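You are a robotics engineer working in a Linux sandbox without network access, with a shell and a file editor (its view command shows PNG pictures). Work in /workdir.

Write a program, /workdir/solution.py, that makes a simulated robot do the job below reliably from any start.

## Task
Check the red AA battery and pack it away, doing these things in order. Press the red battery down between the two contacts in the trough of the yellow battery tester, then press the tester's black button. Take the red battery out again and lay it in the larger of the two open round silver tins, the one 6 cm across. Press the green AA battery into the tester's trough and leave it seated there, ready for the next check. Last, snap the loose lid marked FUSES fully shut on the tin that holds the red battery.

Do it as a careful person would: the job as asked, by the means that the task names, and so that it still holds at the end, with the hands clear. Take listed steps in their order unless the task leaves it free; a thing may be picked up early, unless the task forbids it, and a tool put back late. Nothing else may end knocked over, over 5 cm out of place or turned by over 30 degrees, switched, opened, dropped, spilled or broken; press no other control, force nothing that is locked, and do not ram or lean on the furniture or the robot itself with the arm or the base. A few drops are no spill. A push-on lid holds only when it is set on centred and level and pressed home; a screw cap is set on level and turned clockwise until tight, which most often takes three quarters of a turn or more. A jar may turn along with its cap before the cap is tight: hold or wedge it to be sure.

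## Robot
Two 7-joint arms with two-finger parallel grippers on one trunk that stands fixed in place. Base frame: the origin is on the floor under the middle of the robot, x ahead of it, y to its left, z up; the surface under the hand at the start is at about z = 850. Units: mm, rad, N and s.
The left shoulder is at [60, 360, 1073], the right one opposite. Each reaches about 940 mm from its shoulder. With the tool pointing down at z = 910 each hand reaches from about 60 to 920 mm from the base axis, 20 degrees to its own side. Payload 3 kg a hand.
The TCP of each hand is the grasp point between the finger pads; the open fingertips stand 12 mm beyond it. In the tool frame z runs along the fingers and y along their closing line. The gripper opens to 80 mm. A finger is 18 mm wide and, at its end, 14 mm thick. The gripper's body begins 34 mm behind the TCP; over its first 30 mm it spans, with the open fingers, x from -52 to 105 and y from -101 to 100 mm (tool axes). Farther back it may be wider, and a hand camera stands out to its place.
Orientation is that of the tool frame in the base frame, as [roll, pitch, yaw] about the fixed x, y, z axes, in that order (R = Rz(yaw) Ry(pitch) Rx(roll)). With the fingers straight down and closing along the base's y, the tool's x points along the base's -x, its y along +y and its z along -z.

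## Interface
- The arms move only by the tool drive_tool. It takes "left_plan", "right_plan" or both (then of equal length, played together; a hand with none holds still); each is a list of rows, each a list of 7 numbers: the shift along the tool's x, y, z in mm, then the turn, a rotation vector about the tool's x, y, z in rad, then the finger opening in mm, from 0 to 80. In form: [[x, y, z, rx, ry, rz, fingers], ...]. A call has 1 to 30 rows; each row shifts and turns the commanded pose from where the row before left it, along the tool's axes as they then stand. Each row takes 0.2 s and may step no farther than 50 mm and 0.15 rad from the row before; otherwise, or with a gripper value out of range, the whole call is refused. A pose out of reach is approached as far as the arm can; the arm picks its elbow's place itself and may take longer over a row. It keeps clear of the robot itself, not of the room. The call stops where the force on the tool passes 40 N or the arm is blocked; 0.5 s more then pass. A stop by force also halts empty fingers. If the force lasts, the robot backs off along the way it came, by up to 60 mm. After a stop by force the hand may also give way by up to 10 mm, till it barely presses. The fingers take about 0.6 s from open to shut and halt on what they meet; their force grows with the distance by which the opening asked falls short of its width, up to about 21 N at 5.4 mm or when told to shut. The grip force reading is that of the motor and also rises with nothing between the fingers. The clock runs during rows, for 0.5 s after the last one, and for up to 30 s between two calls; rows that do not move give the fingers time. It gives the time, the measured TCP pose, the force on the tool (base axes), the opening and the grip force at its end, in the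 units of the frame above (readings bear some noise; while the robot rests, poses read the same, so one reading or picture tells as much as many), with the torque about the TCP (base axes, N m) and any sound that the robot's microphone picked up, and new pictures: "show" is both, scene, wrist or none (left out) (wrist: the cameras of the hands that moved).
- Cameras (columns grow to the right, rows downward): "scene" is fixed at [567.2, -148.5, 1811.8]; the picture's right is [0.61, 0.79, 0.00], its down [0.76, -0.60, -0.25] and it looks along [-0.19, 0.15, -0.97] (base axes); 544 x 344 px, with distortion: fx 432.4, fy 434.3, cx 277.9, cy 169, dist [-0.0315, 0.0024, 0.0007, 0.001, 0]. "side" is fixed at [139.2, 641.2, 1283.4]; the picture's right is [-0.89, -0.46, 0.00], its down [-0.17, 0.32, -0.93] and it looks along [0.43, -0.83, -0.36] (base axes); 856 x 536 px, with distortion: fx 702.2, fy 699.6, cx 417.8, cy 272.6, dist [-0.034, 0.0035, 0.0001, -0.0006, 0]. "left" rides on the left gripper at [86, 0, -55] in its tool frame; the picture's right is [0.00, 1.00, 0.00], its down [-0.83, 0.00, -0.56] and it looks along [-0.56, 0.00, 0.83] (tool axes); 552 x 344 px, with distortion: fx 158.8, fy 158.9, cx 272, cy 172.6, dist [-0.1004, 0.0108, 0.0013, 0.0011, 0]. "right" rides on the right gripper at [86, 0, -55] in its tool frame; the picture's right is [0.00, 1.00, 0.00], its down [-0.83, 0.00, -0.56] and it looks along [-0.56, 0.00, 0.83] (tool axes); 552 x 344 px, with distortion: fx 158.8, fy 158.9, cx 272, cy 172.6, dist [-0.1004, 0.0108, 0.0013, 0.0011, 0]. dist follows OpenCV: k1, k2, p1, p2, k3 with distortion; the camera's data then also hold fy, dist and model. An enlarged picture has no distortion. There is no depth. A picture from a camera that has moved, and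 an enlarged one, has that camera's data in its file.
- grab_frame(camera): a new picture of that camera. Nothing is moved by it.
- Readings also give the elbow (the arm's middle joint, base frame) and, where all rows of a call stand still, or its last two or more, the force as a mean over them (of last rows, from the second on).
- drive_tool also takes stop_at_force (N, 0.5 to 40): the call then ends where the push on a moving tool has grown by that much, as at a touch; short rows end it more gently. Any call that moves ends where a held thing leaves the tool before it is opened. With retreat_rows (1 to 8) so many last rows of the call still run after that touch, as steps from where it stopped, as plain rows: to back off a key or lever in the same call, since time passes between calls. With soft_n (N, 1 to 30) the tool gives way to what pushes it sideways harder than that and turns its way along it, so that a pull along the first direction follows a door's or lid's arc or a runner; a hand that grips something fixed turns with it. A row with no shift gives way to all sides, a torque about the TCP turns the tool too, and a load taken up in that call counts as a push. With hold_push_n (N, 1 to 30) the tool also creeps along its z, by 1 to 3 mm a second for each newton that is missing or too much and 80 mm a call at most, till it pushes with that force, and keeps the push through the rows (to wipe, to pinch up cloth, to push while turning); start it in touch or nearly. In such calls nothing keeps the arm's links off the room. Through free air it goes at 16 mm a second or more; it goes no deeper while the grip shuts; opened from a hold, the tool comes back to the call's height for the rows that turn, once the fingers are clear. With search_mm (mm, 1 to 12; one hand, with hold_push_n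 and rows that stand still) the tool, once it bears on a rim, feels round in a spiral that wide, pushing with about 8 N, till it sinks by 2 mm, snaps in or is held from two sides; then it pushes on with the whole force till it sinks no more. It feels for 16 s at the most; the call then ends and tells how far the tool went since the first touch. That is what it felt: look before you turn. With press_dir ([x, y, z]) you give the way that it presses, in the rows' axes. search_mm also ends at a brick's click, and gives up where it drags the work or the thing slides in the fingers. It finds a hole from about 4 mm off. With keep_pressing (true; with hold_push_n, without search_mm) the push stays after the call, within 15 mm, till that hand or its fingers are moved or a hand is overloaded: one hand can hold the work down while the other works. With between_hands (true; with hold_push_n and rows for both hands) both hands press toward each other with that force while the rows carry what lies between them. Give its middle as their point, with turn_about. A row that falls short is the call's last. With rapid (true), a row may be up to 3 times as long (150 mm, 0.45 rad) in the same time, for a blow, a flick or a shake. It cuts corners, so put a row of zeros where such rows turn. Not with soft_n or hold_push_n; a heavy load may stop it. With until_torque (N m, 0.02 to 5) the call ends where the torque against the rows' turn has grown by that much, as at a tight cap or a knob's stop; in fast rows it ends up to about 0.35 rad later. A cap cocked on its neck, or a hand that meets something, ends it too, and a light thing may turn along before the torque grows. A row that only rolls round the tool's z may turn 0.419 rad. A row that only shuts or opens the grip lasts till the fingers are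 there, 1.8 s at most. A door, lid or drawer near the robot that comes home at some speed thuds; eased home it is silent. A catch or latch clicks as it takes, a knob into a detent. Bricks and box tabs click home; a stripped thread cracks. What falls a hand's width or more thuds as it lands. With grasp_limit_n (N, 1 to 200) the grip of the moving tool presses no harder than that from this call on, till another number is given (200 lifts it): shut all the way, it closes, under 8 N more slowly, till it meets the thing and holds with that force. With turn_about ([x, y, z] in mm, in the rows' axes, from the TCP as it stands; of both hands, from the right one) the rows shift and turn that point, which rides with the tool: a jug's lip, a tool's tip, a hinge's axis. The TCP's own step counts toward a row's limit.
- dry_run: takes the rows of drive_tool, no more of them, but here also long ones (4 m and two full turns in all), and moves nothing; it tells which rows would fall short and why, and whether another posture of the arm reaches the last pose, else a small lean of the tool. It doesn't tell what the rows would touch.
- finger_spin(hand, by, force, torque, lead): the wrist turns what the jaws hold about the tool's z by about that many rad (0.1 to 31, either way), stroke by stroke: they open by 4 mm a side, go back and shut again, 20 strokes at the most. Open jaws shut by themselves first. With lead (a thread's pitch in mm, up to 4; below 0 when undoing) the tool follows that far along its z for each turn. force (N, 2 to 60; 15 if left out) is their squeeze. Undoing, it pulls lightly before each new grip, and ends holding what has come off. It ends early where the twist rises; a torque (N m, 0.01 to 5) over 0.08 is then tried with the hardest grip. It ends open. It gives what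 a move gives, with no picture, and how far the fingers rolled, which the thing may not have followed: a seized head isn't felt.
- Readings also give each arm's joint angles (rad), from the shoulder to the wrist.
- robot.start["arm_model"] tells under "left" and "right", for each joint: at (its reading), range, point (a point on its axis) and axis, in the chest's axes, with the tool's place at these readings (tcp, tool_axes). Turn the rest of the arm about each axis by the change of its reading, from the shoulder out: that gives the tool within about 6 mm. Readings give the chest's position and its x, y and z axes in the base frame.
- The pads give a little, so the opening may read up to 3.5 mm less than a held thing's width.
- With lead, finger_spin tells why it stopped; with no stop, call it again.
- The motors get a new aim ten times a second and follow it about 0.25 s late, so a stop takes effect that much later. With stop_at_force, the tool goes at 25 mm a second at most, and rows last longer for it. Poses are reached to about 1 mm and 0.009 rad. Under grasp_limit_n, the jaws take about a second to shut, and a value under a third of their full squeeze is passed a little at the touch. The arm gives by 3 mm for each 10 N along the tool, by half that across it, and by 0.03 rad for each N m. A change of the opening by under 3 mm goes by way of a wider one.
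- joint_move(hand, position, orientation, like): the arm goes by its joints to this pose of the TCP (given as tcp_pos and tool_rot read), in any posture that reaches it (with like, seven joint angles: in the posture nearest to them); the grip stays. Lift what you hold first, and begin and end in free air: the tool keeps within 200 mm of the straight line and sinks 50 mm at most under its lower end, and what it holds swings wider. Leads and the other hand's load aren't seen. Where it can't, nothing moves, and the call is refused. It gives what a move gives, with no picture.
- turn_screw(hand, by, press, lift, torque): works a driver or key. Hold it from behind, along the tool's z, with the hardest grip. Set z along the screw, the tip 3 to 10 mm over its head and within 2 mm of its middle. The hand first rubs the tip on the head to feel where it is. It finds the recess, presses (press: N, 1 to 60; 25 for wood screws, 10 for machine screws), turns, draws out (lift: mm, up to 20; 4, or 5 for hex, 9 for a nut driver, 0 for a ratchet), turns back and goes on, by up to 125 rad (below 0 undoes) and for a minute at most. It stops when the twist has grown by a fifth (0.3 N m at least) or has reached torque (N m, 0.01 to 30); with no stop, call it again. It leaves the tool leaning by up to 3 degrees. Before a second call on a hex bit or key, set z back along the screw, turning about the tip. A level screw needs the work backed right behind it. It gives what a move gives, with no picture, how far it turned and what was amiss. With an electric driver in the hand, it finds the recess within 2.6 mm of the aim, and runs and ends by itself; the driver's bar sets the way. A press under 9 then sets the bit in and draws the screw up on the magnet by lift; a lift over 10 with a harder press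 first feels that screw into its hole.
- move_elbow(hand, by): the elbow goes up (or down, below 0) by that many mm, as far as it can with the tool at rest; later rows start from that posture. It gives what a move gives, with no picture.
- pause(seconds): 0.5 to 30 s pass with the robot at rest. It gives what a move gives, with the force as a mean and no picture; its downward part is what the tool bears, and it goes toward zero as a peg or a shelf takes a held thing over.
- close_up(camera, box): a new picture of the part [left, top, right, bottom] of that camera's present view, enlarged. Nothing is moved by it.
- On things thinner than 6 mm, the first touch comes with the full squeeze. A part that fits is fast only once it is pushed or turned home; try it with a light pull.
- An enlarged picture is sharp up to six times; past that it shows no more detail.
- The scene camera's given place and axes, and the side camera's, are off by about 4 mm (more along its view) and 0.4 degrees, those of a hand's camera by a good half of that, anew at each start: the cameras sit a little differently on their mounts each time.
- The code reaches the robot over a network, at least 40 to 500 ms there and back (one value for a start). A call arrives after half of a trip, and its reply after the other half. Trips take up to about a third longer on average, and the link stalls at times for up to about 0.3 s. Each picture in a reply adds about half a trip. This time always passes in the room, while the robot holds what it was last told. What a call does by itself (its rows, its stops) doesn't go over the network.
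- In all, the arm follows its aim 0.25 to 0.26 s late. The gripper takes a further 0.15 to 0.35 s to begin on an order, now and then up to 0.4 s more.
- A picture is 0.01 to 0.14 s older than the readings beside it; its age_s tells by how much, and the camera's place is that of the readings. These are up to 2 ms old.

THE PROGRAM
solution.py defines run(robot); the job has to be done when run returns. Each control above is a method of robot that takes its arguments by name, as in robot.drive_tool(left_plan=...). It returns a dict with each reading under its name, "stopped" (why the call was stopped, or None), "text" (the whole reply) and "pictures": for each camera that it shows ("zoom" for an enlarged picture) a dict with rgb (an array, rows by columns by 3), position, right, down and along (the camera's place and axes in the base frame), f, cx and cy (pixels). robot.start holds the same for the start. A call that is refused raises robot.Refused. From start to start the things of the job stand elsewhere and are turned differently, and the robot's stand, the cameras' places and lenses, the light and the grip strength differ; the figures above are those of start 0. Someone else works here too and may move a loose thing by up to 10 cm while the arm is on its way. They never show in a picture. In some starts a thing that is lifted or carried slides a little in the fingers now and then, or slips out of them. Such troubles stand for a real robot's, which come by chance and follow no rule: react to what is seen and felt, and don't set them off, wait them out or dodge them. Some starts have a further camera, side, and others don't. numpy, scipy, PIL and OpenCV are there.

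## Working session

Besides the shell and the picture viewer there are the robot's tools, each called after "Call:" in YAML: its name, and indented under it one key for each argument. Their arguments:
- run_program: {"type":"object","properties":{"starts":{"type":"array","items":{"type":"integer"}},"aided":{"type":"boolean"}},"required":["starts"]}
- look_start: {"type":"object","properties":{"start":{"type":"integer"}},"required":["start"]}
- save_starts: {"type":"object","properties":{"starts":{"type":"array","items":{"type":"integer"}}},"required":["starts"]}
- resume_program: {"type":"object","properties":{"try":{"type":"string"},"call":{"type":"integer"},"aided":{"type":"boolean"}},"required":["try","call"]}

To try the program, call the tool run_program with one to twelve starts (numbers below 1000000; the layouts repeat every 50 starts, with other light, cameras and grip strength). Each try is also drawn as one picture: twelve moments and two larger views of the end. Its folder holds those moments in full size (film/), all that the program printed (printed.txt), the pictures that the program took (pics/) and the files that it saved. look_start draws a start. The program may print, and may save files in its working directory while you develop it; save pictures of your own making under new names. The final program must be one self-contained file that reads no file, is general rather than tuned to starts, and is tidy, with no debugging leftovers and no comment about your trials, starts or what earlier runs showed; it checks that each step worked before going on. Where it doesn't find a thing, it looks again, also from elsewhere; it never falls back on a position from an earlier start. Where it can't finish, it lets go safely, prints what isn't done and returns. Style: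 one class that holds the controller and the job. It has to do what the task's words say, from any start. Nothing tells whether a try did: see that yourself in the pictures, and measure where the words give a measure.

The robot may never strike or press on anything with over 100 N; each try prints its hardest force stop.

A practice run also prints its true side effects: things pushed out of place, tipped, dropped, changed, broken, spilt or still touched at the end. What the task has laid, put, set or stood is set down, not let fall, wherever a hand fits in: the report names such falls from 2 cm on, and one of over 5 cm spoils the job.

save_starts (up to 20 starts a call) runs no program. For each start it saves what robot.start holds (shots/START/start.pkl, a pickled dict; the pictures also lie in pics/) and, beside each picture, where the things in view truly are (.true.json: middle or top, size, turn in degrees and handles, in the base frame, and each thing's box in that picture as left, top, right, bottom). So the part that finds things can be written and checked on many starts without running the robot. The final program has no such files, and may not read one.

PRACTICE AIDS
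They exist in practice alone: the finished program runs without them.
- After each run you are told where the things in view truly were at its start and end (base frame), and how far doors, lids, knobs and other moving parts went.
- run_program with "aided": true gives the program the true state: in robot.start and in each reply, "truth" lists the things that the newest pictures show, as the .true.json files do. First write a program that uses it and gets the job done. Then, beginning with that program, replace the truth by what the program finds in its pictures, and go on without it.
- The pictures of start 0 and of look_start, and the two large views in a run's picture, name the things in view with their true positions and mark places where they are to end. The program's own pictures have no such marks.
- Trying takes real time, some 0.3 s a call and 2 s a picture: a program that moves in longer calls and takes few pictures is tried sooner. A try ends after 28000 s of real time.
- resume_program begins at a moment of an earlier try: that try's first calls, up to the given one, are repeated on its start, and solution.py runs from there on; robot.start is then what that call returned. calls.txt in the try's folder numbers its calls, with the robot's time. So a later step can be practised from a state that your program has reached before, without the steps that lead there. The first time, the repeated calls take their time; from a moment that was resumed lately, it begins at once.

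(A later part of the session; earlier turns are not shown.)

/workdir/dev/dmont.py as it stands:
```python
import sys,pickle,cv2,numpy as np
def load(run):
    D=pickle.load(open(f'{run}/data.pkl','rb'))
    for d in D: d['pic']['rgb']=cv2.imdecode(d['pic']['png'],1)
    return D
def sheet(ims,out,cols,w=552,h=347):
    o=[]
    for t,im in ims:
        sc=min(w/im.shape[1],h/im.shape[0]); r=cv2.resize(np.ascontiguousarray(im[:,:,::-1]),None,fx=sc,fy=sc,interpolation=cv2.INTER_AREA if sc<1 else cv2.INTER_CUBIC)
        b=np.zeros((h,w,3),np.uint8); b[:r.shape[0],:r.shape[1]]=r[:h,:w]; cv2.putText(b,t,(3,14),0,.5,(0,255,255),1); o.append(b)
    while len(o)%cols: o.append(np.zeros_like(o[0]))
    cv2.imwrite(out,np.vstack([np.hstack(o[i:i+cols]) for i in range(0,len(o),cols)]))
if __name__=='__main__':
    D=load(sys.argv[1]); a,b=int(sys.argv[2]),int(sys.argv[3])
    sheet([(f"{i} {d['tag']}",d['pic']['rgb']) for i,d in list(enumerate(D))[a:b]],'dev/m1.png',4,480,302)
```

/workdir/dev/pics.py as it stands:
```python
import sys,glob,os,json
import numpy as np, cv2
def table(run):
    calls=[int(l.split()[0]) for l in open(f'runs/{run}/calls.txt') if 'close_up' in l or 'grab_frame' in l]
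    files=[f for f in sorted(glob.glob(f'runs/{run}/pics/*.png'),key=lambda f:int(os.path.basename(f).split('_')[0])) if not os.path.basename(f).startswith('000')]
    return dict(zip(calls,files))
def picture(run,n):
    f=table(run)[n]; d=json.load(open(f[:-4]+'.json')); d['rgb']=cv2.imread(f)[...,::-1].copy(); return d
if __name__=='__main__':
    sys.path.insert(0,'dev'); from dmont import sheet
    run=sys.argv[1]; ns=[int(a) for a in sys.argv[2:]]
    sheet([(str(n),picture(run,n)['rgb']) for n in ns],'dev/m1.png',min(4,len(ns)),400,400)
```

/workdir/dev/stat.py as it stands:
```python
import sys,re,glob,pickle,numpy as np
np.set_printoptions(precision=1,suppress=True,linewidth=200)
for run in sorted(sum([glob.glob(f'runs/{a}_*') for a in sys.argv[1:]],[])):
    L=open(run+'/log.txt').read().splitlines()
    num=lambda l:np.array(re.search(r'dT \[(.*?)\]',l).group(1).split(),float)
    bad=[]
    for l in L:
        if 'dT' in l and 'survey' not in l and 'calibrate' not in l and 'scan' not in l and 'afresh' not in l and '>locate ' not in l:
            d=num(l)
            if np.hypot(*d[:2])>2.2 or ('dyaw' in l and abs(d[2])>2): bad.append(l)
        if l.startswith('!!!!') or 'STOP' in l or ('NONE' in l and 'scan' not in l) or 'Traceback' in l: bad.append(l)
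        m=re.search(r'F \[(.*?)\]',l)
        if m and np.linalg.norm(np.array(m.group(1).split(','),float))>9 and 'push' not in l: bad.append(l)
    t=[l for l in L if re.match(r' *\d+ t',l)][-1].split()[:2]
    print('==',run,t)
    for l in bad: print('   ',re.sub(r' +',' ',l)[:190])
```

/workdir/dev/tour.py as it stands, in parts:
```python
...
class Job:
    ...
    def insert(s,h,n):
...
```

Call:
run_program:
  starts: [2,3,22,23,29,55,57,58,59,60]
  aided: true

```text
start 2: the program ran to its end; ended at 206 s after 150 calls; force stops 0; side effects: none; picture: runs/018_start2/film.png
truly, at the start (base frame, mm): aa battery middle [623.0, 246.0, 857.0], turned 123.0 degrees; cell tester trough top [661.0, 20.0, 862.0], turned -90.0 degrees; cell tester test button middle [715.0, -11.0, 876.0], slid to -0.0 (shut 0.0, open 5.0); fuse tin middle [529.0, -196.0, 862.0], turned -115.0 degrees; aa battery middle [582.0, -45.0, 857.0], turned 102.0 degrees; fuse tin lid middle [640.0, -260.0, 856.0], turned -90.0 degrees; cell tester spring contact middle [661.0, 50.0, 869.0], slid to -0.0 (shut 0.0, open 1.0); cell tester middle [694.0, 20.0, 862.0], turned -90.0 degrees; pick-up magnet middle [790.0, -130.0, 872.0], turned -90.0 degrees; kitchen scale tare button middle [814.0, -55.0, 869.0], slid to -0.0 (shut 0.0, open 2.0); aa battery middle [787.0, 300.0, 857.0], turned -82.0 degrees; silver disc tin middle [887.0, -478.0, 871.0], turned -90.0 degrees; kitchen scale middle [900.0, 0.0, 859.0], turned -90.0 degrees
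truly, at the end (base frame, mm): aa battery middle [538.0, -194.0, 861.0], turned 89.0 degrees; cell tester trough top [662.0, 20.0, 862.0], turned -90.0 degrees; cell tester test button middle [716.0, -11.0, 876.0], slid to -0.0 (shut 0.0, open 5.0); fuse tin middle [538.0, -193.0, 862.0], turned -115.0 degrees; aa battery middle [661.0, 22.0, 869.0], turned 90.0 degrees; fuse tin lid middle [539.0, -193.0, 871.0], turned -80.0 degrees; aa battery middle [787.0, 300.0, 857.0], turned -82.0 degrees
truly, parts that move: cell tester test button slides from 0 (shut) to 5 (open) mm: -0 at the start, -0 to 5 on the way, -0 at the end; cell tester spring contact slides from 0 (shut) to 1 (open) mm: -0 at the start, -0 to 0.2 on the way, -0 at the end; kitchen scale tare button slides from 0 (shut) to 2 (open) mm: -0 at the start, -0 to -0 on the way, -0 at the end; cell tester plunger contact slides from 0 (shut) to 7 (open) mm: 0 at the start, 0 to 5.2 on the way, 0 at the end; top right parts cabinet drawer slides from 0 (shut) to 125 (open) mm: 0 at the start, 0 to 0 on the way, 0 at the end
Done: seat the red battery in the tester and press the button
Done: lay the red battery in the large tin
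Done: seat the green battery in the tester
Done: snap the lid shut on the tin
Done: confirm that the green battery is still seated

start 3: the program ran to its end; ended at 232 s after 159 calls; force stops 0; side effects: none; picture: runs/018_start3/film.png
truly, at the start (base frame, mm): aa battery middle [640.0, 200.0, 857.0], turned -90.0 degrees; cell tester trough top [661.0, 70.0, 862.0], turned -90.0 degrees; cell tester test button middle [715.0, 39.0, 876.0], slid to -0.0 (shut 0.0, open 5.0); fuse tin middle [715.0, -72.0, 862.0], turned -125.0 degrees; aa battery middle [593.0, -28.0, 857.0], turned 30.0 degrees; fuse tin lid middle [640.0, -210.0, 856.0], turned -90.0 degrees; cell tester plunger contact middle [661.0, 38.0, 869.0], slid to 0.0 (shut 0.0, open 7.0); cell tester middle [694.0, 70.0, 862.0], turned -90.0 degrees; pick-up magnet middle [790.0, -80.0, 872.0], turned -90.0 degrees; silver disc tin middle [887.0, -428.0, 871.0], turned -90.0 degrees
truly, at the end (base frame, mm): aa battery middle [722.0, -69.0, 861.0], turned -89.0 degrees; cell tester trough top [663.0, 70.0, 862.0], turned -90.0 degrees; cell tester test button middle [717.0, 39.0, 876.0], slid to -0.0 (shut 0.0, open 5.0); fuse tin middle [723.0, -68.0, 862.0], turned -125.0 degrees; aa battery middle [665.0, 70.0, 869.0], turned -90.0 degrees; aa battery middle [787.0, 350.0, 857.0], turned -82.0 degrees; cell tester spring contact middle [663.0, 100.0, 869.0], slid to -0.0 (shut 0.0, open 1.0)
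truly, parts that move: cell tester test button slides from 0 (shut) to 5 (open) mm: -0 at the start, -0 to 5 on the way, -0 at the end; cell tester plunger contact slides from 0 (shut) to 7 (open) mm: 0 at the start, 0 to 5.2 on the way, 0 at the end; cell tester spring contact slides from 0 (shut) to 1 (open) mm: -0 at the start, -0 to 0.2 on the way, -0 at the end; kitchen scale tare button slides from 0 (shut) to 2 (open) mm: -0 at the start, -0 to -0 on the way, -0 at the end; blue binder clip jaw turns from 0 (shut) to 38 (open) degrees: -0 at the start, -0 to -0 on the way, -0 at the end; blue binder clip lever turns from 0 (shut) to 160 (open) degrees: -0 at the start, -0 to -0 on the way, -0 at the end
Done: seat the red battery in the tester and press the button
Done: lay the red battery in the large tin
Setback: green: the fingers missed it
Done: seat the green battery in the tester
Done: snap the lid shut on the tin
Done: confirm that the green battery is still seated

start 22: the program ran to its end; ended at 269 s after 171 calls; force stops 0; side effects: none; picture: runs/018_start22/film.png
truly, at the start (base frame, mm): aa battery middle [647.0, 140.0, 857.0], turned 63.0 degrees; cell tester trough top [661.0, 20.0, 862.0], turned -90.0 degrees; cell tester test button middle [715.0, -11.0, 876.0], slid to -0.0 (shut 0.0, open 5.0); fuse tin middle [532.0, -167.0, 862.0], turned 167.0 degrees; aa battery middle [568.0, -62.0, 857.0], turned 120.0 degrees; fuse tin lid middle [640.0, -260.0, 856.0], turned -90.0 degrees; cell tester spring contact middle [661.0, 50.0, 869.0], slid to -0.0 (shut 0.0, open 1.0); cell tester middle [694.0, 20.0, 862.0], turned -90.0 degrees; aa battery middle [787.0, 300.0, 857.0], turned -82.0 degrees; pick-up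 magnet middle [790.0, -130.0, 872.0], turned -90.0 degrees; silver disc tin middle [887.0, -478.0, 871.0], turned -90.0 degrees; kitchen scale tare button middle [814.0, -55.0, 869.0], slid to -0.0 (shut 0.0, open 2.0)
truly, at the end (base frame, mm): aa battery middle [664.0, 21.0, 869.0], turned -90.0 degrees; cell tester trough top [662.0, 18.0, 862.0], turned -90.0 degrees; cell tester test button middle [716.0, -12.0, 876.0], slid to -0.0 (shut 0.0, open 5.0); fuse tin middle [532.0, -167.0, 862.0], turned 167.0 degrees; aa battery middle [568.0, -62.0, 857.0], turned 120.0 degrees; fuse tin lid middle [640.0, -260.0, 856.0], turned -90.0 degrees; aa battery middle [787.0, 300.0, 857.0], turned -82.0 degrees
truly, parts that move: cell tester test button slides from 0 (shut) to 5 (open) mm: -0 at the start, -0 to 5 on the way, -0 at the end; cell tester spring contact slides from 0 (shut) to 1 (open) mm: -0 at the start, -0 to 0.2 on the way, -0 at the end; kitchen scale tare button slides from 0 (shut) to 2 (open) mm: -0 at the start, -0 to -0 on the way, -0 at the end; cell tester plunger contact slides from 0 (shut) to 7 (open) mm: 0 at the start, 0 to 5.2 on the way, 0 at the end
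Setback: red: it has been moved
Done: seat the red battery in the tester and press the button
Setback: red: the fingers don't fit round it
Setback: red: the fingers don't fit round it
Setback: red: the fingers don't fit round it
Setback: red: the fingers don't fit round it
Setback: red: the fingers don't fit round it
Setback: red: the fingers don't fit round it
Setback: red: the fingers don't fit round it
Setback: red: the fingers don't fit round it
NOT done: lay the red battery in the large tin
NOT done: seat the green battery in the tester
NOT done: snap the lid shut on the tin
NOT done: confirm that the green battery is still seated

start 23: the program ran to its end; ended at 289 s after 163 calls; force stops 0; side effects: none; picture: runs/018_start23/film.png
truly, at the start (base frame, mm): aa battery middle [603.0, 361.0, 857.0], turned -62.0 degrees; cell tester trough top [611.0, 120.0, 862.0], turned -90.0 degrees; cell tester test button middle [665.0, 89.0, 876.0], slid to -0.0 (shut 0.0, open 5.0); fuse tin middle [628.0, 2.0, 862.0], turned 86.0 degrees; aa battery middle [530.0, 40.0, 857.0], turned -90.0 degrees; fuse tin lid middle [590.0, -160.0, 856.0], turned -90.0 degrees; pick-up magnet middle [740.0, -30.0, 872.0], turned -90.0 degrees; kitchen scale tare button middle [764.0, 45.0, 869.0], slid to -0.0 (shut 0.0, open 2.0); cell tester spring contact middle [611.0, 150.0, 869.0], slid to -0.0 (shut 0.0, open 1.0); cell tester plunger contact middle [611.0, 88.0, 869.0], slid to 0.0 (shut 0.0, open 7.0); aa battery middle [737.0, 400.0, 857.0], turned -82.0 degrees; cell tester middle [644.0, 120.0, 862.0], turned -90.0 degrees; silver disc tin middle [837.0, -378.0, 871.0], turned -90.0 degrees; kitchen scale middle [850.0, 100.0, 859.0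], turned -90.0 degrees; screw tin lid middle [880.0, 425.0, 867.0], turned -90.0 degrees; screw tin middle [880.0, 425.0, 861.0], turned -90.0 degrees
truly, at the end (base frame, mm): aa battery middle [633.0, -2.0, 861.0], turned -90.0 degrees; cell tester trough top [612.0, 119.0, 862.0], turned -90.0 degrees; cell tester test button middle [666.0, 88.0, 876.0], slid to -0.0 (shut 0.0, open 5.0); fuse tin middle [635.0, -1.0, 862.0], turned 86.0 degrees; aa battery middle [614.0, 119.0, 869.0], turned -90.0 degrees; cell tester spring contact middle [612.0, 149.0, 869.0], slid to -0.0 (shut 0.0, open 1.0); aa battery middle [737.0, 400.0, 857.0], turned -82.0 degrees; cell tester middle [645.0, 119.0, 862.0], turned -90.0 degrees; cell tester plunger contact middle [612.0, 87.0, 869.0], slid to 0.0 (shut 0.0, open 7.0)
truly, parts that move: cell tester test button slides from 0 (shut) to 5 (open) mm: -0 at the start, -0 to 5 on the way, -0 at the end; kitchen scale tare button slides from 0 (shut) to 2 (open) mm: -0 at the start, -0 to -0 on the way, -0 at the end; cell tester spring contact slides from 0 (shut) to 1 (open) mm: -0 at the start, -0 to 0.2 on the way, -0 at the end; cell tester plunger contact slides from 0 (shut) to 7 (open) mm: 0 at the start, 0 to 5.2 on the way, 0 at the end; top right parts cabinet drawer slides from 0 (shut) to 125 (open) mm: 0 at the start, 0 to 0 on the way, 0 at the end
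Setback: red: slipped out of the fingers
Done: seat the red battery in the tester and press the button
Done: lay the red battery in the large tin
Done: seat the green battery in the tester
Done: snap the lid shut on the tin
Done: confirm that the green battery is still seated

start 29: the program ran to its end; ended at 201 s after 148 calls; force stops 0; side effects: none; picture: runs/018_start29/film.png
truly, at the start (base frame, mm): aa battery middle [655.0, 202.0, 857.0], turned -153.0 degrees; cell tester trough top [661.0, 120.0, 862.0], turned -90.0 degrees; cell tester test button middle [715.0, 89.0, 876.0], slid to -0.0 (shut 0.0, open 5.0); fuse tin middle [728.0, -193.0, 862.0], turned 42.0 degrees; aa battery middle [622.0, 34.0, 857.0], turned -11.0 degrees; cell tester middle [694.0, 120.0, 862.0], turned -90.0 degrees; cell tester plunger contact middle [661.0, 88.0, 869.0], slid to 0.0 (shut 0.0, open 7.0); fuse tin lid middle [640.0, -160.0, 856.0], turned -90.0 degrees; kitchen scale tare button middle [814.0, 45.0, 869.0], slid to -0.0 (shut 0.0, open 2.0); aa battery middle [787.0, 400.0, 857.0], turned -82.0 degrees; silver disc tin middle [887.0, -378.0, 871.0], turned -90.0 degrees; pick-up magnet middle [790.0, -30.0, 872.0], turned -90.0 degrees; kitchen scale middle [900.0, 100.0, 859.0], turned -90.0 degrees; glass bowl middle [849.0, -584.0, 890.0], turned -90.0 degrees
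truly, at the end (base frame, mm): aa battery middle [733.0, -192.0, 861.0], turned 88.0 degrees; cell tester trough top [662.0, 121.0, 862.0], turned -90.0 degrees; cell tester test button middle [716.0, 89.0, 876.0], slid to -0.0 (shut 0.0, open 5.0); fuse tin middle [734.0, -192.0, 862.0], turned 40.0 degrees; aa battery middle [661.0, 120.0, 869.0], turned -91.0 degrees; cell tester spring contact middle [662.0, 151.0, 869.0], slid to -0.0 (shut 0.0, open 1.0); aa battery middle [787.0, 400.0, 857.0], turned -82.0 degrees; fuse tin lid middle [734.0, -192.0, 870.0], turned -95.0 degrees; cell tester plunger contact middle [662.0, 89.0, 869.0], slid to 0.0 (shut 0.0, open 7.0); cell tester middle [695.0, 121.0, 862.0], turned -90.0 degrees
truly, parts that move: cell tester test button slides from 0 (shut) to 5 (open) mm: -0 at the start, -0 to 5 on the way, -0 at the end; cell tester plunger contact slides from 0 (shut) to 7 (open) mm: 0 at the start, 0 to 5.2 on the way, 0 at the end; kitchen scale tare button slides from 0 (shut) to 2 (open) mm: -0 at the start, -0 to -0 on the way, -0 at the end; cell tester spring contact slides from 0 (shut) to 1 (open) mm: -0 at the start, -0 to 0.2 on the way, -0 at the end; blue binder clip jaw turns from 0 (shut) to 38 (open) degrees: -0 at the start, -0 to -0 on the way, -0 at the end; blue binder clip lever turns from 0 (shut) to 160 (open) degrees: -0 at the start, -0 to -0 on the way, -0 at the end; blue binder clip lever turns from 0 (shut) to 160 (open) degrees: -0 at the start, -0 to -0 on the way, -0 at the end
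Done: seat the red battery in the tester and press the button
Done: lay the red battery in the large tin
Done: seat the green battery in the tester
Done: snap the lid shut on the tin
Done: confirm that the green battery is still seated

start 55: the program ran to its end; ended at 228 s after 166 calls; force stops 0; side effects: none; picture: runs/018_start55/film.png
truly, at the start (base frame, mm): aa battery middle [581.0, 130.0, 857.0], turned 122.0 degrees; cell tester trough top [611.0, 20.0, 862.0], turned -90.0 degrees; cell tester test button middle [665.0, -11.0, 876.0], slid to -0.0 (shut 0.0, open 5.0); fuse tin middle [498.0, -340.0, 862.0], turned -58.0 degrees; aa battery middle [555.0, -70.0, 857.0], turned 28.0 degrees; cell tester plunger contact middle [611.0, -12.0, 869.0], slid to 0.0 (shut 0.0, open 7.0); cell tester middle [644.0, 20.0, 862.0], turned -90.0 degrees; fuse tin lid middle [590.0, -260.0, 856.0], turned -90.0 degrees; kitchen scale tare button middle [764.0, -55.0, 869.0], slid to -0.0 (shut 0.0, open 2.0); pick-up magnet middle [740.0, -130.0, 872.0], turned -90.0 degrees; kitchen scale middle [850.0, 0.0, 859.0], turned -90.0 degrees; aa battery middle [737.0, 300.0, 857.0], turned -82.0 degrees
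truly, at the end (base frame, mm): aa battery middle [506.0, -337.0, 861.0], turned 92.0 degrees; cell tester trough top [611.0, 20.0, 862.0], turned -90.0 degrees; cell tester test button middle [665.0, -10.0, 876.0], slid to -0.0 (shut 0.0, open 5.0); fuse tin middle [505.0, -337.0, 862.0], turned -56.0 degrees; aa battery middle [613.0, 19.0, 869.0], turned 91.0 degrees; fuse tin lid middle [506.0, -337.0, 871.0], turned -98.0 degrees; aa battery middle [737.0, 300.0, 857.0], turned -82.0 degrees; paint brush middle [580.0, 700.0, 788.0], turned -86.0 degrees; cell tester spring contact middle [611.0, 50.0, 869.0], slid to -0.0 (shut 0.0, open 1.0)
truly, parts that move: cell tester test button slides from 0 (shut) to 5 (open) mm: -0 at the start, -0 to 5 on the way, -0 at the end; cell tester plunger contact slides from 0 (shut) to 7 (open) mm: 0 at the start, 0 to 5.2 on the way, 0 at the end; kitchen scale tare button slides from 0 (shut) to 2 (open) mm: -0 at the start, -0 to -0 on the way, -0 at the end; cell tester spring contact slides from 0 (shut) to 1 (open) mm: -0 at the start, -0 to 0.2 on the way, -0 at the end; blue binder clip jaw turns from 0 (shut) to 38 (open) degrees: -0 at the start, -0 to -0 on the way, -0 at the end
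Setback: red: slipped out of the fingers
Done: seat the red battery in the tester and press the button
Done: lay the red battery in the large tin
Done: seat the green battery in the tester
Done: snap the lid shut on the tin
Done: confirm that the green battery is still seated

start 57: the program ran to its end; ended at 174 s after 138 calls; force stops 0; side effects: none; picture: runs/018_start57/film.png
truly, at the start (base frame, mm): aa battery middle [576.0, 274.0, 857.0], turned 5.0 degrees; cell tester trough top [611.0, 120.0, 862.0], turned -90.0 degrees; cell tester test button middle [665.0, 89.0, 876.0], slid to -0.0 (shut 0.0, open 5.0); fuse tin middle [484.0, -96.0, 862.0], turned -1.0 degrees; aa battery middle [516.0, 25.0, 857.0], turned -180.0 degrees; fuse tin lid middle [590.0, -160.0, 856.0], turned -90.0 degrees; cell tester spring contact middle [611.0, 150.0, 869.0], slid to -0.0 (shut 0.0, open 1.0); cell tester middle [644.0, 120.0, 862.0], turned -90.0 degrees; pick-up magnet middle [740.0, -30.0, 872.0], turned -90.0 degrees; aa battery middle [737.0, 400.0, 857.0], turned -82.0 degrees; kitchen scale tare button middle [764.0, 45.0, 869.0], slid to -0.0 (shut 0.0, open 2.0); kitchen scale middle [850.0, 100.0, 859.0], turned -90.0 degrees
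truly, at the end (base frame, mm): aa battery middle [487.0, -101.0, 861.0], turned -92.0 degrees; cell tester trough top [613.0, 119.0, 862.0], turned -90.0 degrees; cell tester test button middle [667.0, 88.0, 876.0], slid to -0.0 (shut 0.0, open 5.0); fuse tin middle [489.0, -101.0, 862.0], turned -2.0 degrees; aa battery middle [613.0, 119.0, 869.0], turned 90.0 degrees; fuse tin lid middle [490.0, -101.0, 871.0], turned -93.0 degrees; cell tester spring contact middle [613.0, 149.0, 869.0], slid to -0.0 (shut 0.0, open 1.0); aa battery middle [737.0, 400.0, 857.0], turned -82.0 degrees; cell tester middle [646.0, 119.0, 862.0], turned -90.0 degrees; cell tester plunger contact middle [613.0, 87.0, 869.0], slid to 0.0 (shut 0.0, open 7.0)
truly, parts that move: cell tester test button slides from 0 (shut) to 5 (open) mm: -0 at the start, -0 to 5 on the way, -0 at the end; cell tester spring contact slides from 0 (shut) to 1 (open) mm: -0 at the start, -0 to 0.2 on the way, -0 at the end; kitchen scale tare button slides from 0 (shut) to 2 (open) mm: -0 at the start, -0 to -0 on the way, -0 at the end; cell tester plunger contact slides from 0 (shut) to 7 (open) mm: 0 at the start, 0 to 5.2 on the way, 0 at the end; blue binder clip jaw turns from 0 (shut) to 38 (open) degrees: -0 at the start, -0 to -0 on the way, -0 at the end
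Done: seat the red battery in the tester and press the button
Done: lay the red battery in the large tin
Done: seat the green battery in the tester
Done: snap the lid shut on the tin
Done: confirm that the green battery is still seated

start 58: the program ran to its end; ended at 213 s after 149 calls; force stops 0; side effects: none; picture: runs/018_start58/film.png
truly, at the start (base frame, mm): aa battery middle [643.0, 368.0, 857.0], turned -56.0 degrees; cell tester trough top [661.0, 120.0, 862.0], turned -90.0 degrees; cell tester test button middle [715.0, 89.0, 876.0], slid to -0.0 (shut 0.0, open 5.0); fuse tin middle [739.0, -198.0, 862.0], turned 134.0 degrees; aa battery middle [588.0, 34.0, 857.0], turned 141.0 degrees; cell tester middle [694.0, 120.0, 862.0], turned -90.0 degrees; aa battery middle [787.0, 400.0, 857.0], turned -82.0 degrees; fuse tin lid middle [640.0, -160.0, 856.0], turned -90.0 degrees; kitchen scale tare button middle [814.0, 45.0, 869.0], slid to -0.0 (shut 0.0, open 2.0); kitchen scale middle [900.0, 100.0, 859.0], turned -90.0 degrees; screw tin lid middle [930.0, 425.0, 867.0], turned -90.0 degrees; screw tin middle [930.0, 425.0, 861.0], turned -90.0 degrees; pick-up magnet middle [790.0, -30.0, 872.0], turned -90.0 degrees; steel parts dish middle [975.0, 285.0, 871.0], turned -90.0 degrees
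truly, at the end (base frame, mm): aa battery middle [747.0, -197.0, 861.0], turned -89.0 degrees; cell tester trough top [663.0, 120.0, 862.0], turned -90.0 degrees; cell tester test button middle [717.0, 89.0, 876.0], slid to -0.0 (shut 0.0, open 5.0); fuse tin middle [747.0, -196.0, 862.0], turned 136.0 degrees; aa battery middle [664.0, 121.0, 869.0], turned 90.0 degrees; cell tester spring contact middle [663.0, 150.0, 869.0], slid to -0.0 (shut 0.0, open 1.0); aa battery middle [787.0, 400.0, 857.0], turned -82.0 degrees; fuse tin lid middle [747.0, -196.0, 871.0], turned -95.0 degrees; cell tester plunger contact middle [663.0, 88.0, 869.0], slid to 0.0 (shut 0.0, open 7.0); cell tester middle [696.0, 120.0, 862.0], turned -90.0 degrees
truly, parts that move: cell tester test button slides from 0 (shut) to 5 (open) mm: -0 at the start, -0 to 5 on the way, -0 at the end; kitchen scale tare button slides from 0 (shut) to 2 (open) mm: -0 at the start, -0 to -0 on the way, -0 at the end; cell tester spring contact slides from 0 (shut) to 1 (open) mm: -0 at the start, -0 to 0.2 on the way, -0 at the end; cell tester plunger contact slides from 0 (shut) to 7 (open) mm: 0 at the start, 0 to 5.2 on the way, 0 at the end; blue binder clip jaw turns from 0 (shut) to 38 (open) degrees: -0 at the start, -0 to -0 on the way, -0 at the end; top right parts cabinet drawer slides from 0 (shut) to 125 (open) mm: 0 at the start, 0 to 0 on the way, 0 at the end; middle right parts cabinet drawer slides from 0 (shut) to 125 (open) mm: 0 at the start, 0 to 0 on the way, 0 at the end; blue binder clip lever turns from 0 (shut) to 160 (open) degrees: -0 at the start, -0 to -0 on the way, -0 at the end
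Done: seat the red battery in the tester and press the button
Done: lay the red battery in the large tin
Done: seat the green battery in the tester
Done: snap the lid shut on the tin
Done: confirm that the green battery is still seated

start 59: the program ran to its end; ended at 238 s after 179 calls; force stops 0; side effects: none; picture: runs/018_start59/film.png
truly, at the start (base frame, mm): aa battery middle [584.0, 194.0, 857.0], turned -164.0 degrees; cell tester trough top [611.0, 20.0, 862.0], turned -90.0 degrees; cell tester test button middle [665.0, -11.0, 876.0], slid to -0.0 (shut 0.0, open 5.0); fuse tin middle [697.0, -308.0, 862.0], turned -36.0 degrees; aa battery middle [558.0, -61.0, 857.0], turned 65.0 degrees; fuse tin lid middle [590.0, -260.0, 856.0], turned -90.0 degrees; pick-up magnet middle [740.0, -130.0, 872.0], turned -90.0 degrees; silver disc tin middle [837.0, -478.0, 871.0], turned -90.0 degrees; cell tester middle [644.0, 20.0, 862.0], turned -90.0 degrees; kitchen scale tare button middle [764.0, -55.0, 869.0], slid to -0.0 (shut 0.0, open 2.0)
truly, at the end (base frame, mm): aa battery middle [694.0, -304.0, 861.0], turned 92.0 degrees; cell tester trough top [609.0, 20.0, 862.0], turned -90.0 degrees; cell tester test button middle [663.0, -11.0, 876.0], slid to -0.0 (shut 0.0, open 5.0); fuse tin middle [692.0, -304.0, 862.0], turned -33.0 degrees; aa battery middle [611.0, 21.0, 869.0], turned 90.0 degrees; fuse tin lid middle [692.0, -304.0, 870.0], turned 47.0 degrees; aa battery middle [737.0, 300.0, 857.0], turned -82.0 degrees; paint brush middle [580.0, 700.0, 788.0], turned -86.0 degrees
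truly, parts that move: cell tester test button slides from 0 (shut) to 5 (open) mm: -0 at the start, -0 to 5 on the way, -0 at the end; kitchen scale tare button slides from 0 (shut) to 2 (open) mm: -0 at the start, -0 to -0 on the way, -0 at the end; cell tester spring contact slides from 0 (shut) to 1 (open) mm: -0 at the start, -0 to 0.2 on the way, -0 at the end; cell tester plunger contact slides from 0 (shut) to 7 (open) mm: 0 at the start, 0 to 5.2 on the way, 0 at the end; blue binder clip jaw turns from 0 (shut) to 38 (open) degrees: -0 at the start, -0 to -0 on the way, -0 at the end; blue binder clip lever turns from 0 (shut) to 160 (open) degrees: -0 at the start, -0 to -0 on the way, -0 at the end; blue binder clip lever turns from 0 (shut) to 160 (open) degrees: -0 at the start, -0 to -0 on the way, -0 at the end; blue binder clip lever turns from 0 (shut) to 160 (open) degrees: -0 at the start, -0 to -0 on the way, -0 at the end
Setback: red: it has been moved
Done: seat the red battery in the tester and press the button
Done: lay the red battery in the large tin
Done: seat the green battery in the tester
Setback: lid: it caught on the rim
Done: snap the lid shut on the tin
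Done: confirm that the green battery is still seated

start 60: the program ran to its end; ended at 282 s after 186 calls; force stops 0; side effects: none; picture: runs/018_start60/film.png
truly, at the start (base frame, mm): aa battery middle [547.0, 306.0, 857.0], turned -115.0 degrees; cell tester trough top [561.0, 120.0, 862.0], turned -90.0 degrees; cell tester test button middle [615.0, 89.0, 876.0], slid to -0.0 (shut 0.0, open 5.0); fuse tin middle [449.0, -55.0, 862.0], turned 69.0 degrees; aa battery middle [524.0, 29.0, 857.0], turned 0.0 degrees; cell tester spring contact middle [561.0, 150.0, 869.0], slid to -0.0 (shut 0.0, open 1.0); cell tester middle [594.0, 120.0, 862.0], turned -90.0 degrees; fuse tin lid middle [540.0, -160.0, 856.0], turned -90.0 degrees; pick-up magnet middle [690.0, -30.0, 872.0], turned -90.0 degrees; silver disc tin middle [787.0, -378.0, 871.0], turned -90.0 degrees; kitchen scale tare button middle [714.0, 45.0, 869.0], slid to -0.0 (shut 0.0, open 2.0); aa battery middle [687.0, 400.0, 857.0], turned -82.0 degrees; kitchen scale middle [800.0, 100.0, 859.0], turned -90.0 degrees
truly, at the end (base frame, mm): aa battery middle [450.0, -60.0, 861.0], turned -92.0 degrees; cell tester trough top [565.0, 119.0, 862.0], turned -90.0 degrees; cell tester test button middle [618.0, 88.0, 876.0], slid to -0.0 (shut 0.0, open 5.0); fuse tin middle [452.0, -61.0, 862.0], turned 67.0 degrees; aa battery middle [567.0, 117.0, 869.0], turned -90.0 degrees; aa battery middle [687.0, 400.0, 857.0], turned -82.0 degrees; cell tester spring contact middle [565.0, 149.0, 869.0], slid to -0.0 (shut 0.0, open 1.0); cell tester middle [597.0, 119.0, 862.0], turned -90.0 degrees; fuse tin lid middle [452.0, -61.0, 871.0], turned -89.0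 degrees; cell tester plunger contact middle [564.0, 87.0, 869.0], slid to 0.0 (shut 0.0, open 7.0); glass bowl middle [749.0, -584.0, 890.0], turned -90.0 degrees; silver disc tin middle [787.0, -378.0, 871.0], turned -90.0 degrees
truly, parts that move: cell tester test button slides from 0 (shut) to 5 (open) mm: -0 at the start, -0 to 5 on the way, -0 at the end; cell tester spring contact slides from 0 (shut) to 1 (open) mm: -0 at the start, -0 to 0.2 on the way, -0 at the end; kitchen scale tare button slides from 0 (shut) to 2 (open) mm: -0 at the start, -0 to -0 on the way, -0 at the end; cell tester plunger contact slides from 0 (shut) to 7 (open) mm: 0 at the start, 0 to 5.2 on the way, 0 at the end
Done: seat the red battery in the tester and press the button
Setback: red: the fingers don't fit round it
Setback: red: the fingers don't fit round it
Done: lay the red battery in the large tin
Done: seat the green battery in the tester
Done: snap the lid shut on the tin
Setback: green: the fingers don't fit round it
Done: confirm that the green battery is still seated
```

```bash
cd /workdir; python3 dev/stat.py 018 | cut -c1-170; echo; grep -B14 -m1 '!!!!.*fit round' runs/018_start22/log.txt | cut -c1-170; grep "take_battery>touch" runs/018_start22/log.txt runs/018_start60/log.txt | cut -c1-150
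```

```text
== runs/018_start2 ['150', 't206.1']
== runs/018_start22 ['171', 't269.1']
     31 sight test_red>seat>take_battery>refresh red NONE at [647.29 139.94 856.85] -1 
    !!!! RuntimeError('red: it has been moved')
    !!!! RuntimeError("red: the fingers don't fit round it")
    !!!! RuntimeError("red: the fingers don't fit round it")
    !!!! RuntimeError("red: the fingers don't fit round it")
    !!!! RuntimeError("red: the fingers don't fit round it")
    !!!! RuntimeError("red: the fingers don't fit round it")
    !!!! RuntimeError("red: the fingers don't fit round it")
    !!!! RuntimeError("red: the fingers don't fit round it")
    !!!! RuntimeError("red: the fingers don't fit round it")
== runs/018_start23 ['163', 't289.0']
     33 t58.4 l test_red>seat>approach>travel>move>drive rows16 [605.7, 219.7, 910.4] F [-0.2, -1.2, -0.9] w 0.0 STOP stopped in row 11 (left hand): the held thing left t
    !!!! RuntimeError('red: slipped out of the fingers')
== runs/018_start29 ['148', 't201.2']
     79 sight pack_red>take_battery>grip_deeper>check_hold red [686.81 119.53 881.25 -0.01 1. -0.01 0.65] 0.83 dT [-0.19 -2.47 0.25] dyaw 0.6 tilt 12
     83 sight pack_red>lower_battery>check_hold red [ 726.55 -195.82 887.37 0.02 1. -0.02 0.1 ] 0.83 dT [-0.45 -2.82 0.37] dyaw -0.0 tilt 7
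== runs/018_start3 ['159', 't231.8']
    !!!! RuntimeError('green: the fingers missed it')
== runs/018_start55 ['166', 't227.5']
     36 t42.7 l test_red>seat>approach>travel>move>drive rows11 [605.5, 25.2, 911.1] F [-0.6, -0.5, -0.4] w 0.0 STOP stopped in row 10 (left hand): the held thing left th
    !!!! RuntimeError('red: slipped out of the fingers')
    100 sight pack_red>lower_battery>check_hold red [ 498.89 -346.09 886.1 -0.01 1. -0.06 -0.82] 0.82 dT [-0.11 -5.09 3.1 ] dyaw 0.7 tilt 141
== runs/018_start57 ['138', 't174.4']
== runs/018_start58 ['149', 't212.9']
== runs/018_start59 ['179', 't238.1']
     32 sight test_red>seat>take_battery>refresh red NONE at [584.01 193.74 857.02] -1 
    !!!! RuntimeError('red: it has been moved')
    116 sight seat>lower_battery>check_hold green [611.42 16.93 886.39 -0. 1. -0.03 0.02] 0.85 dT [-0.58 -4.07 1.39] dyaw 0.1 tilt 17
    140 sight shut_tin>hook_lid>check_hold lid [ 680.39 -310.04 896.65 -0.28 -0.03 0.96 -0. ] 0.72 dT [-8.61 -2.04 4.65]
    !!!! RuntimeError('lid: it caught on the rim')
== runs/018_start60 ['186', 't281.4']
    !!!! RuntimeError("red: the fingers don't fit round it")
    !!!! RuntimeError("red: the fingers don't fit round it")
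    !!!! RuntimeError("green: the fingers don't fit round it")

 66 t89.8 l test_red>shift>move>drive rows2 [716.9, -11.4, 913.0] F [-0.2, -0.2, -0.5] w 0.0 
 67 t92.6 l pack_red>locate>travel>move>drive rows10 [698.1, -30.9, 950.7] F [0.0, 0.5, -0.3] w 79.4 
 68    sight pack_red>locate red afresh  [664.32  21.98 868.22   0.    -1.     0.01   0.18] 0.92 dT [ 0.32  0.98 -0.78] dyaw 0.0 tilt 39
 69 t94.9 l pack_red>locate>travel>move>drive rows3 [724.9, 18.4, 948.4] F [-0.2, 0.1, 0.1] w 79.4 
       err [-1.01  0.62 -1.9 ] 0.005
 70    sight pack_red>locate red   [664.92  21.51 868.22  -0.    -1.     0.03  -0.44] 0.95 dT [ 0.92  0.51 -0.78] dyaw -0.1 tilt 39
       stereo red [664.82  21.9  869.03   0.    -1.     0.01  -0.5 ] 0.77 dT [0.82 0.9  0.03] dyaw 0.0 tilt 39
 71    sight pack_red>is_seated>refresh tester   [715.78  31.27 874.9    1.     0.     0.    -0.04] 1.0 dT [-0.18  0.09 12.9 ]
 72 t98.5 l pack_red>take_battery>travel>move>drive rows10 [664.4, 21.8, 921.0] F [0.3, -0.3, 0.1] w 24.9 
 73    sight pack_red>take_battery>refresh red   [664.66  21.9  869.03   0.01  -1.     0.01  -0.38] 0.95 dT [0.66 0.9  0.03] dyaw 0.3 tilt 39
 74 t102.5 l pack_red>take_battery>touch>drive rows19 [665.5, 22.4, 886.1] F [-1.1, -0.4, 0.3] w 24.9 TOUCH 14
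 75 t104.1 l pack_red>take_battery>shift>move>drive rows4 [664.9, 22.6, 915.8] F [0.2, -0.5, -0.7] w 24.9 
 76 t107.7 l pack_red>take_battery>grasp_by_ends>travel>move>drive rows14 [659.6, 21.8, 909.3] F [-1.1, -0.6, 0.1] w 62.3 
 77 t110.5 l pack_red>take_battery>grasp_by_ends>touch>drive rows15 [660.6, 21.2, 886.2] F [-0.4, -0.1, 0.8] w 62.1 TOUCH 10
!!!! RuntimeError("red: the fingers don't fit round it")
runs/018_start22/log.txt: 43 t56.8 l test_red>seat>take_battery>touch>drive rows19 [701.1, 106.8, 864.6] F [0.9, 0.2, 0.4] w 24.9 
runs/018_start22/log.txt: 74 t102.5 l pack_red>take_battery>touch>drive rows19 [665.5, 22.4, 886.1] F [-1.1, -0.4, 0.3] w 24.9 TOUCH 14
runs/018_start22/log.txt: 87 t124.4 l pack_red>take_battery>touch>drive rows19 [663.8, 21.0, 886.2] F [-0.1, -0.5, 0.6] w 24.6 TOUCH 14
runs/018_start22/log.txt:100 t146.1 l pack_red>take_battery>touch>drive rows19 [666.0, 21.9, 886.2] F [1.0, 0.5, 0.9] w 24.6 TOUCH 14
runs/018_start22/log.txt:113 t167.9 l pack_red>take_battery>touch>drive rows19 [664.9, 21.5, 886.3] F [-0.2, 0.8, 0.9] w 24.8 TOUCH 15
runs/018_start22/log.txt:126 t189.8 l pack_red>take_battery>touch>drive rows19 [666.5, 21.6, 886.2] F [-0.8, 0.0, 1.1] w 24.8 TOUCH 15
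runs/018_start22/log.txt:139 t211.7 l pack_red>take_battery>touch>drive rows19 [664.5, 21.2, 886.2] F [-0.9, -0.3, 0.8] w 25.3 TOUCH 14
runs/018_start22/log.txt:152 t233.6 l pack_red>take_battery>touch>drive rows19 [666.4, 22.1, 886.3] F [0.0, 0.0, -0.1] w 24.5 TOUCH 14
runs/018_start22/log.txt:165 t255.7 l pack_red>take_battery>touch>drive rows19 [664.8, 21.8, 886.4] F [-1.2, -0.4, -0.2] w 24.8 TOUCH 14
runs/018_start60/log.txt: 37 t49.2 l test_red>seat>take_battery>touch>drive rows19 [546.6, 304.3, 862.4] F [-0.1, -0.5, 0.3] w 24.7 TOUCH 19
runs/018_start60/log.txt: 67 t94.9 l pack_red>take_battery>touch>drive rows19 [560.6, 122.9, 881.8] F [0.3, 0.1, 0.0] w 22.6 TOUCH 17
runs/018_start60/log.txt: 78 t111.4 l pack_red>take_battery>touch>drive rows19 [564.2, 121.5, 886.2] F [-0.4, 0.5, -0.2] w 25.0 TOUCH 14
runs/018_start60/log.txt: 91 t134.4 l pack_red>take_battery>touch>drive rows19 [560.9, 120.5, 881.5] F [0.3, 0.6, 0.5] w 22.8 TOUCH 18
runs/018_start60/log.txt:119 t176.5 l seat>take_battery>touch>drive rows19 [524.1, 28.6, 864.5] F [0.6, 0.1, -1.0] w 25.3 
runs/018_start60/log.txt:175 t263.3 l confirm_green>seat>take_battery>touch>drive rows19 [565.5, 116.0, 886.3] F [0.5, 0.4, 0.3] w 24.9 TOUCH 13
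```

```bash
cd /workdir; grep -v "^ *err" runs/018_start60/log.txt | sed -n '/^ 6[1-9]/,/^ 9[3]/p' | grep "stereo\|touch\|tester\|hold\|!!!!\|grasp" | cut -c1-170 | head -24; grep -h -A3 "pack_red>take_battery>touch" runs/01[78]*/log.txt | grep -A1 "grasp" | grep hold; grep -n "trough\|LEAN\|lean" dev/tour.py | head -20
```

```text
       stereo red [563.46 122.32 868.39  -0.01  -1.     0.01   0.23] 0.97 dT [ 0.46  0.32 -0.61] dyaw -0.3 tilt 13
 64    sight pack_red>is_seated>refresh tester   [615.1  131.34 874.9    1.    -0.     0.    -0.02] 1.0 dT [ 0.05 -0.42 12.9 ]
 67 t94.9 l pack_red>take_battery>touch>drive rows19 [560.6, 122.9, 881.8] F [0.3, 0.1, 0.0] w 22.6 TOUCH 17
!!!! RuntimeError("red: the fingers don't fit round it")
       stereo red [563.73 122.32 867.91  -0.01  -1.     0.02   0.3 ] 0.92 dT [ 0.73 -0.68 -1.09] dyaw -0.4 tilt 13
 75    sight pack_red>is_seated>refresh tester   [615.18 131.73 874.9    1.    -0.     0.    -0.02] 1.0 dT [ 0.13 -0.06 12.9 ]
 78 t111.4 l pack_red>take_battery>touch>drive rows19 [564.2, 121.5, 886.2] F [-0.4, 0.5, -0.2] w 25.0 TOUCH 14
 80 t116.5 l pack_red>take_battery>grasp_by_ends>travel>move>drive rows14 [559.0, 122.8, 907.9] F [0.1, -0.2, 0.5] w 62.0 
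 81 t119.1 l pack_red>take_battery>grasp_by_ends>touch>drive rows15 [560.0, 123.2, 886.3] F [0.3, 0.6, 0.6] w 62.0 TOUCH 9
!!!! RuntimeError("red: the fingers don't fit round it")
       stereo red [563.8  122.11 869.16  -0.    -1.    -0.     0.14] 0.95 dT [-0.2   0.11  0.16] dyaw -0.2 tilt 13
 88    sight pack_red>is_seated>refresh tester   [615.59 131.03 874.9    1.    -0.     0.     0.02] 1.0 dT [-0.46 -0.77 12.9 ]
 91 t134.4 l pack_red>take_battery>touch>drive rows19 [560.9, 120.5, 881.5] F [0.3, 0.6, 0.5] w 22.8 TOUCH 18
 92 t135.8 l pack_red>take_battery>grasp>fingers>drive rows1 [560.8, 120.4, 881.7] F [0.7, 0.3, 1.0] w 13.0 
       hold [ 1.68 -0.   12.88] [-1. -0. -0.]
       hold [ 0.09 -0.   12.85] [-1.    0.   -0.02]
       hold [ 0.33  0.   13.37] [-1.    0.01  0.01]
       hold [ 0.22 -0.   11.62] [-1.   -0.    0.01]
       hold [ 0.42  0.   11.6 ] [1.   0.   0.01]
       hold [ 0.08 -0.   12.26] [-1.   -0.   -0.01]
       hold [-0.58  0.   12.15] [ 1.   -0.    0.01]
       hold [-0.6  -0.   12.79] [ 1.   -0.01  0.02]
       hold [-0.32 -0.   13.24] [-1. -0.  0.]
       hold [-0.2  -0.   12.29] [-1.    0.    0.02]
       hold [-0.67  0.   13.  ] [ 1.   -0.   -0.01]
       hold [-0.06  0.   12.66] [-1.   -0.    0.01]
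       hold [-0.32  0.   12.14] [-1.   -0.   -0.02]
       hold [ 0.33 -0.   11.63] [ 1. -0.  0.]
       hold [-0.35  0.   11.81] [-1.    0.    0.02]
       hold [ 1.68 -0.   12.88] [-1. -0. -0.]
7:def orient(yaw,lean=NO): return Rot.from_rotvec(lean)*Rot.from_euler('xyz',[np.pi,0,np.pi+yaw])
48:        p,R=s.pose(h); z=R.apply(UP); a=np.cross(-UP,z); n=np.linalg.norm(a); lean=a*(np.arcsin(n)/n if n>1e-9 else 1)
49:        x=(Rot.from_rotvec(-lean)*R).apply([1,0,0]); s.cmd[h]=(p,s.near(h,p,np.arctan2(-x[1],-x[0]),2*np.pi),lean)
67:    def travel(s,h,p,yaw,lean=NO,w=None,z=925,step=45,**k):
70:        way.append((np.array([p[0],p[1],max(p[2],z)]),yaw,lean))
71:        if p[2]<z: way.append((np.array(p),yaw,lean))
91:        g=SIDE[h]; D=s.T('cell tester trough')+[55,10,12]
113:        lean=np.radians([0,-16.4,0]); y=-SIDE[h]*np.pi/2; R=orient(y,lean)
115:            C=s.T('cell tester trough')+[-.5,0,7.25]
116:            s.travel(h,C-R.apply(UP)*9.2+UP*30,y,lean,z=905,step=25); s.zoom(h,C+[35,0,0],70,'tester hover'); o=s.inhand(h,n,n+' over trough')
118:            if np.linalg.norm(s.T('cell tester trough')+[-.5,0,7.25]-C)>3: print('moved tester',file=s.f); continue
120:        s.move(h,[(C-R.apply([o[0],0,9.2])+UP*14,y,lean)],step=10,hold=1); s.inhand(h,n,n+' low')
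122:        s.travel(h,C+UP*45,y,w=0,z=900); s.zoom(h,C+[25,0,0],65,n+' in trough'); print(' ',s.T(n),s.T('cell tester trough'),file=s.f)
129:        s.active='red'; lean=np.radians([0,-16.4,0]); y=-SIDE[h]*np.pi/2; R=orient(y,lean); z=R.apply(UP)
130:        C=s.T('cell tester trough')+[-.5,0,7.25]
131:        s.travel(h,C-z*50,y,lean,w=23); s.zoom(h,C+[25,0,0],65,'red in trough lean')
132:        C=s.T('cell tester trough')+[-.5,0,7.25]; C[1]=s.T('red')[1]
133:        s.move(h,[(C-z*18,y,lean)],step=10,hold=1); s.shift(h,z*10,step=1.5,stop_at_force=2); s.log(h,'reach'); print('  depth %.1f'%((s.pose(h)[0]+z*12.2-C)@z),file=s.f)
```

```bash
cd /workdir; python3 dev/pics.py 018_start22 68 70 71 73; cp dev/m1.png dev/m2.png; python3 - <<'EOF'
import sys; sys.path.insert(0,'dev')
import pics
from dmont import sheet
L=[('018_start22',68),('018_start22',70),('018_start22',73),('018_start60',66),('018_start60',90),('018_start59',138),('018_start59',140),('018_start55',100)]
out=[]
for r,n in L:
    T=pics.table(r); n=min(T,key=lambda k:abs(k-n)); out.append((f'{r[4:]} {n}',pics.picture(r,n)['rgb']))
sheet(out,'dev/m1.png',4,480,302)
EOF
grep -B6 -A4 '!!!!.*rim' runs/018_start59/log.txt | cut -c1-190; grep -B12 -A6 '^100 ' runs/018_start55/log.txt | grep -v "^ *err" | cut -c1-170
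```

```text
138    sight shut_tin>hook_lid>check_hold lid   [ 734.44 -307.03  910.32    0.01    0.      1.     -0.  ] 0.93 dT [-0.56 -0.03  5.32]
       hold [-0.44 -0.    2.18] [-0.01 -0.   -1.  ]
139 t171.3 r shut_tin>hook_lid>move>drive rows4 [686.2, -308.6, 903.0] F [0.8, 0.9, 0.1] w 62.4 
140    sight shut_tin>hook_lid>check_hold lid   [ 680.39 -310.04  896.65   -0.28   -0.03    0.96   -0.  ] 0.72 dT [-8.61 -2.04  4.65]
       hold [ 6.95 -0.    5.18] [ 0.1  -0.01 -0.99]
141 t176.4 r shut_tin>hook_lid>drive rows22 [708.1, -307.8, 889.9] F [-0.1, -0.5, 2.6] w 62.4 TOUCH 22
!!!! RuntimeError('lid: it caught on the rim')
142 t178.7 r let_go>put_back>set_down>travel>move>drive rows9 [596.1, -259.6, 913.2] F [0.2, 0.8, -0.2] w 62.4 
       err [-0.21 -0.74 -0.18] 0.019
143 t183.4 r let_go>put_back>set_down>touch>drive rows22 [597.5, -258.7, 867.1] F [0.6, -0.5, -0.6] w 62.4 TOUCH 21
144 t184.9 r let_go>put_back>release>fingers>drive rows1 [597.5, -258.7, 867.1] F [0.1, 0.1, 1.4] w 68.5 
 92 t122.4 r pack_red>take_battery>grip_deeper>to_shelf>set_down>touch>drive rows9 [637.8, 19.9, 893.5] F [0.5, 0.1, 0.2] w 13.0 TOUCH 8
 93 t123.7 r pack_red>take_battery>grip_deeper>fingers>drive rows1 [637.8, 19.9, 893.5] F [0.5, -0.7, 0.2] w 17.3 
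 94 t125.2 r pack_red>take_battery>grip_deeper>touch>drive rows4 [638.1, 19.9, 889.2] F [0.3, -0.5, -0.4] w 17.3 
 95 t126.4 r pack_red>take_battery>grip_deeper>grasp>fingers>drive rows1 [638.1, 19.9, 889.3] F [0.4, -0.2, 0.3] w 13.2 
       hold [-0.05  0.    7.85] [-1.   -0.    0.01]
 96    sight pack_red>take_battery>grip_deeper>check_hold red   [638.06  19.74 881.45   0.01   1.    -0.     0.36] 0.92 dT [ 0.06 -1.26  0.45] dyaw 0.2 tilt 140
       hold [-0.05  0.    8.  ] [-1.   -0.01  0.  ]
 97 t131.5 r pack_red>approach>travel>move>drive rows21 [498.6, -340.2, 913.1] F [0.2, -0.1, -0.3] w 13.4 
 98    sight pack_red>approach>refresh tin   [ 498.22 -341.04  874.2     0.      0.      1.     -0.04] 0.89 dT [ 0.22 -1.04 12.2 ]
 99 t132.8 r pack_red>lower_battery>move>drive rows2 [499.0, -341.9, 894.1] F [-0.6, 0.4, 0.9] w 13.4 
100    sight pack_red>lower_battery>check_hold red   [ 498.89 -346.09  886.1    -0.01    1.     -0.06   -0.82] 0.82 dT [-0.11 -5.09  3.1 ] dyaw 0.7 tilt 141
       hold [-0.05  0.   11.15] [-1.    0.02  0.06]
101 t134.1 r pack_red>lower_battery>move>drive rows2 [498.8, -341.3, 896.5] F [-1.2, -0.6, -0.6] w 13.4 
102 t137.4 r pack_red>lower_battery>touch>drive rows14 [497.8, -340.7, 872.5] F [-0.1, -0.5, -0.7] w 13.4 TOUCH 14
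103 t138.5 r pack_red>lower_battery>shift>move>drive rows2 [497.6, -341.0, 873.7] F [-0.6, -0.3, -0.2] w 13.4 
104 t139.7 r pack_red>lower_battery>release>fingers>drive rows1 [497.7, -340.9, 873.7] F [0.4, -0.3, 0.6] w 18.3 
105 t141.1 r pack_red>lower_battery>release>shift>move>drive rows4 [497.7, -341.2, 902.7] F [0.6, -0.2, -0.1] w 18.3 
```

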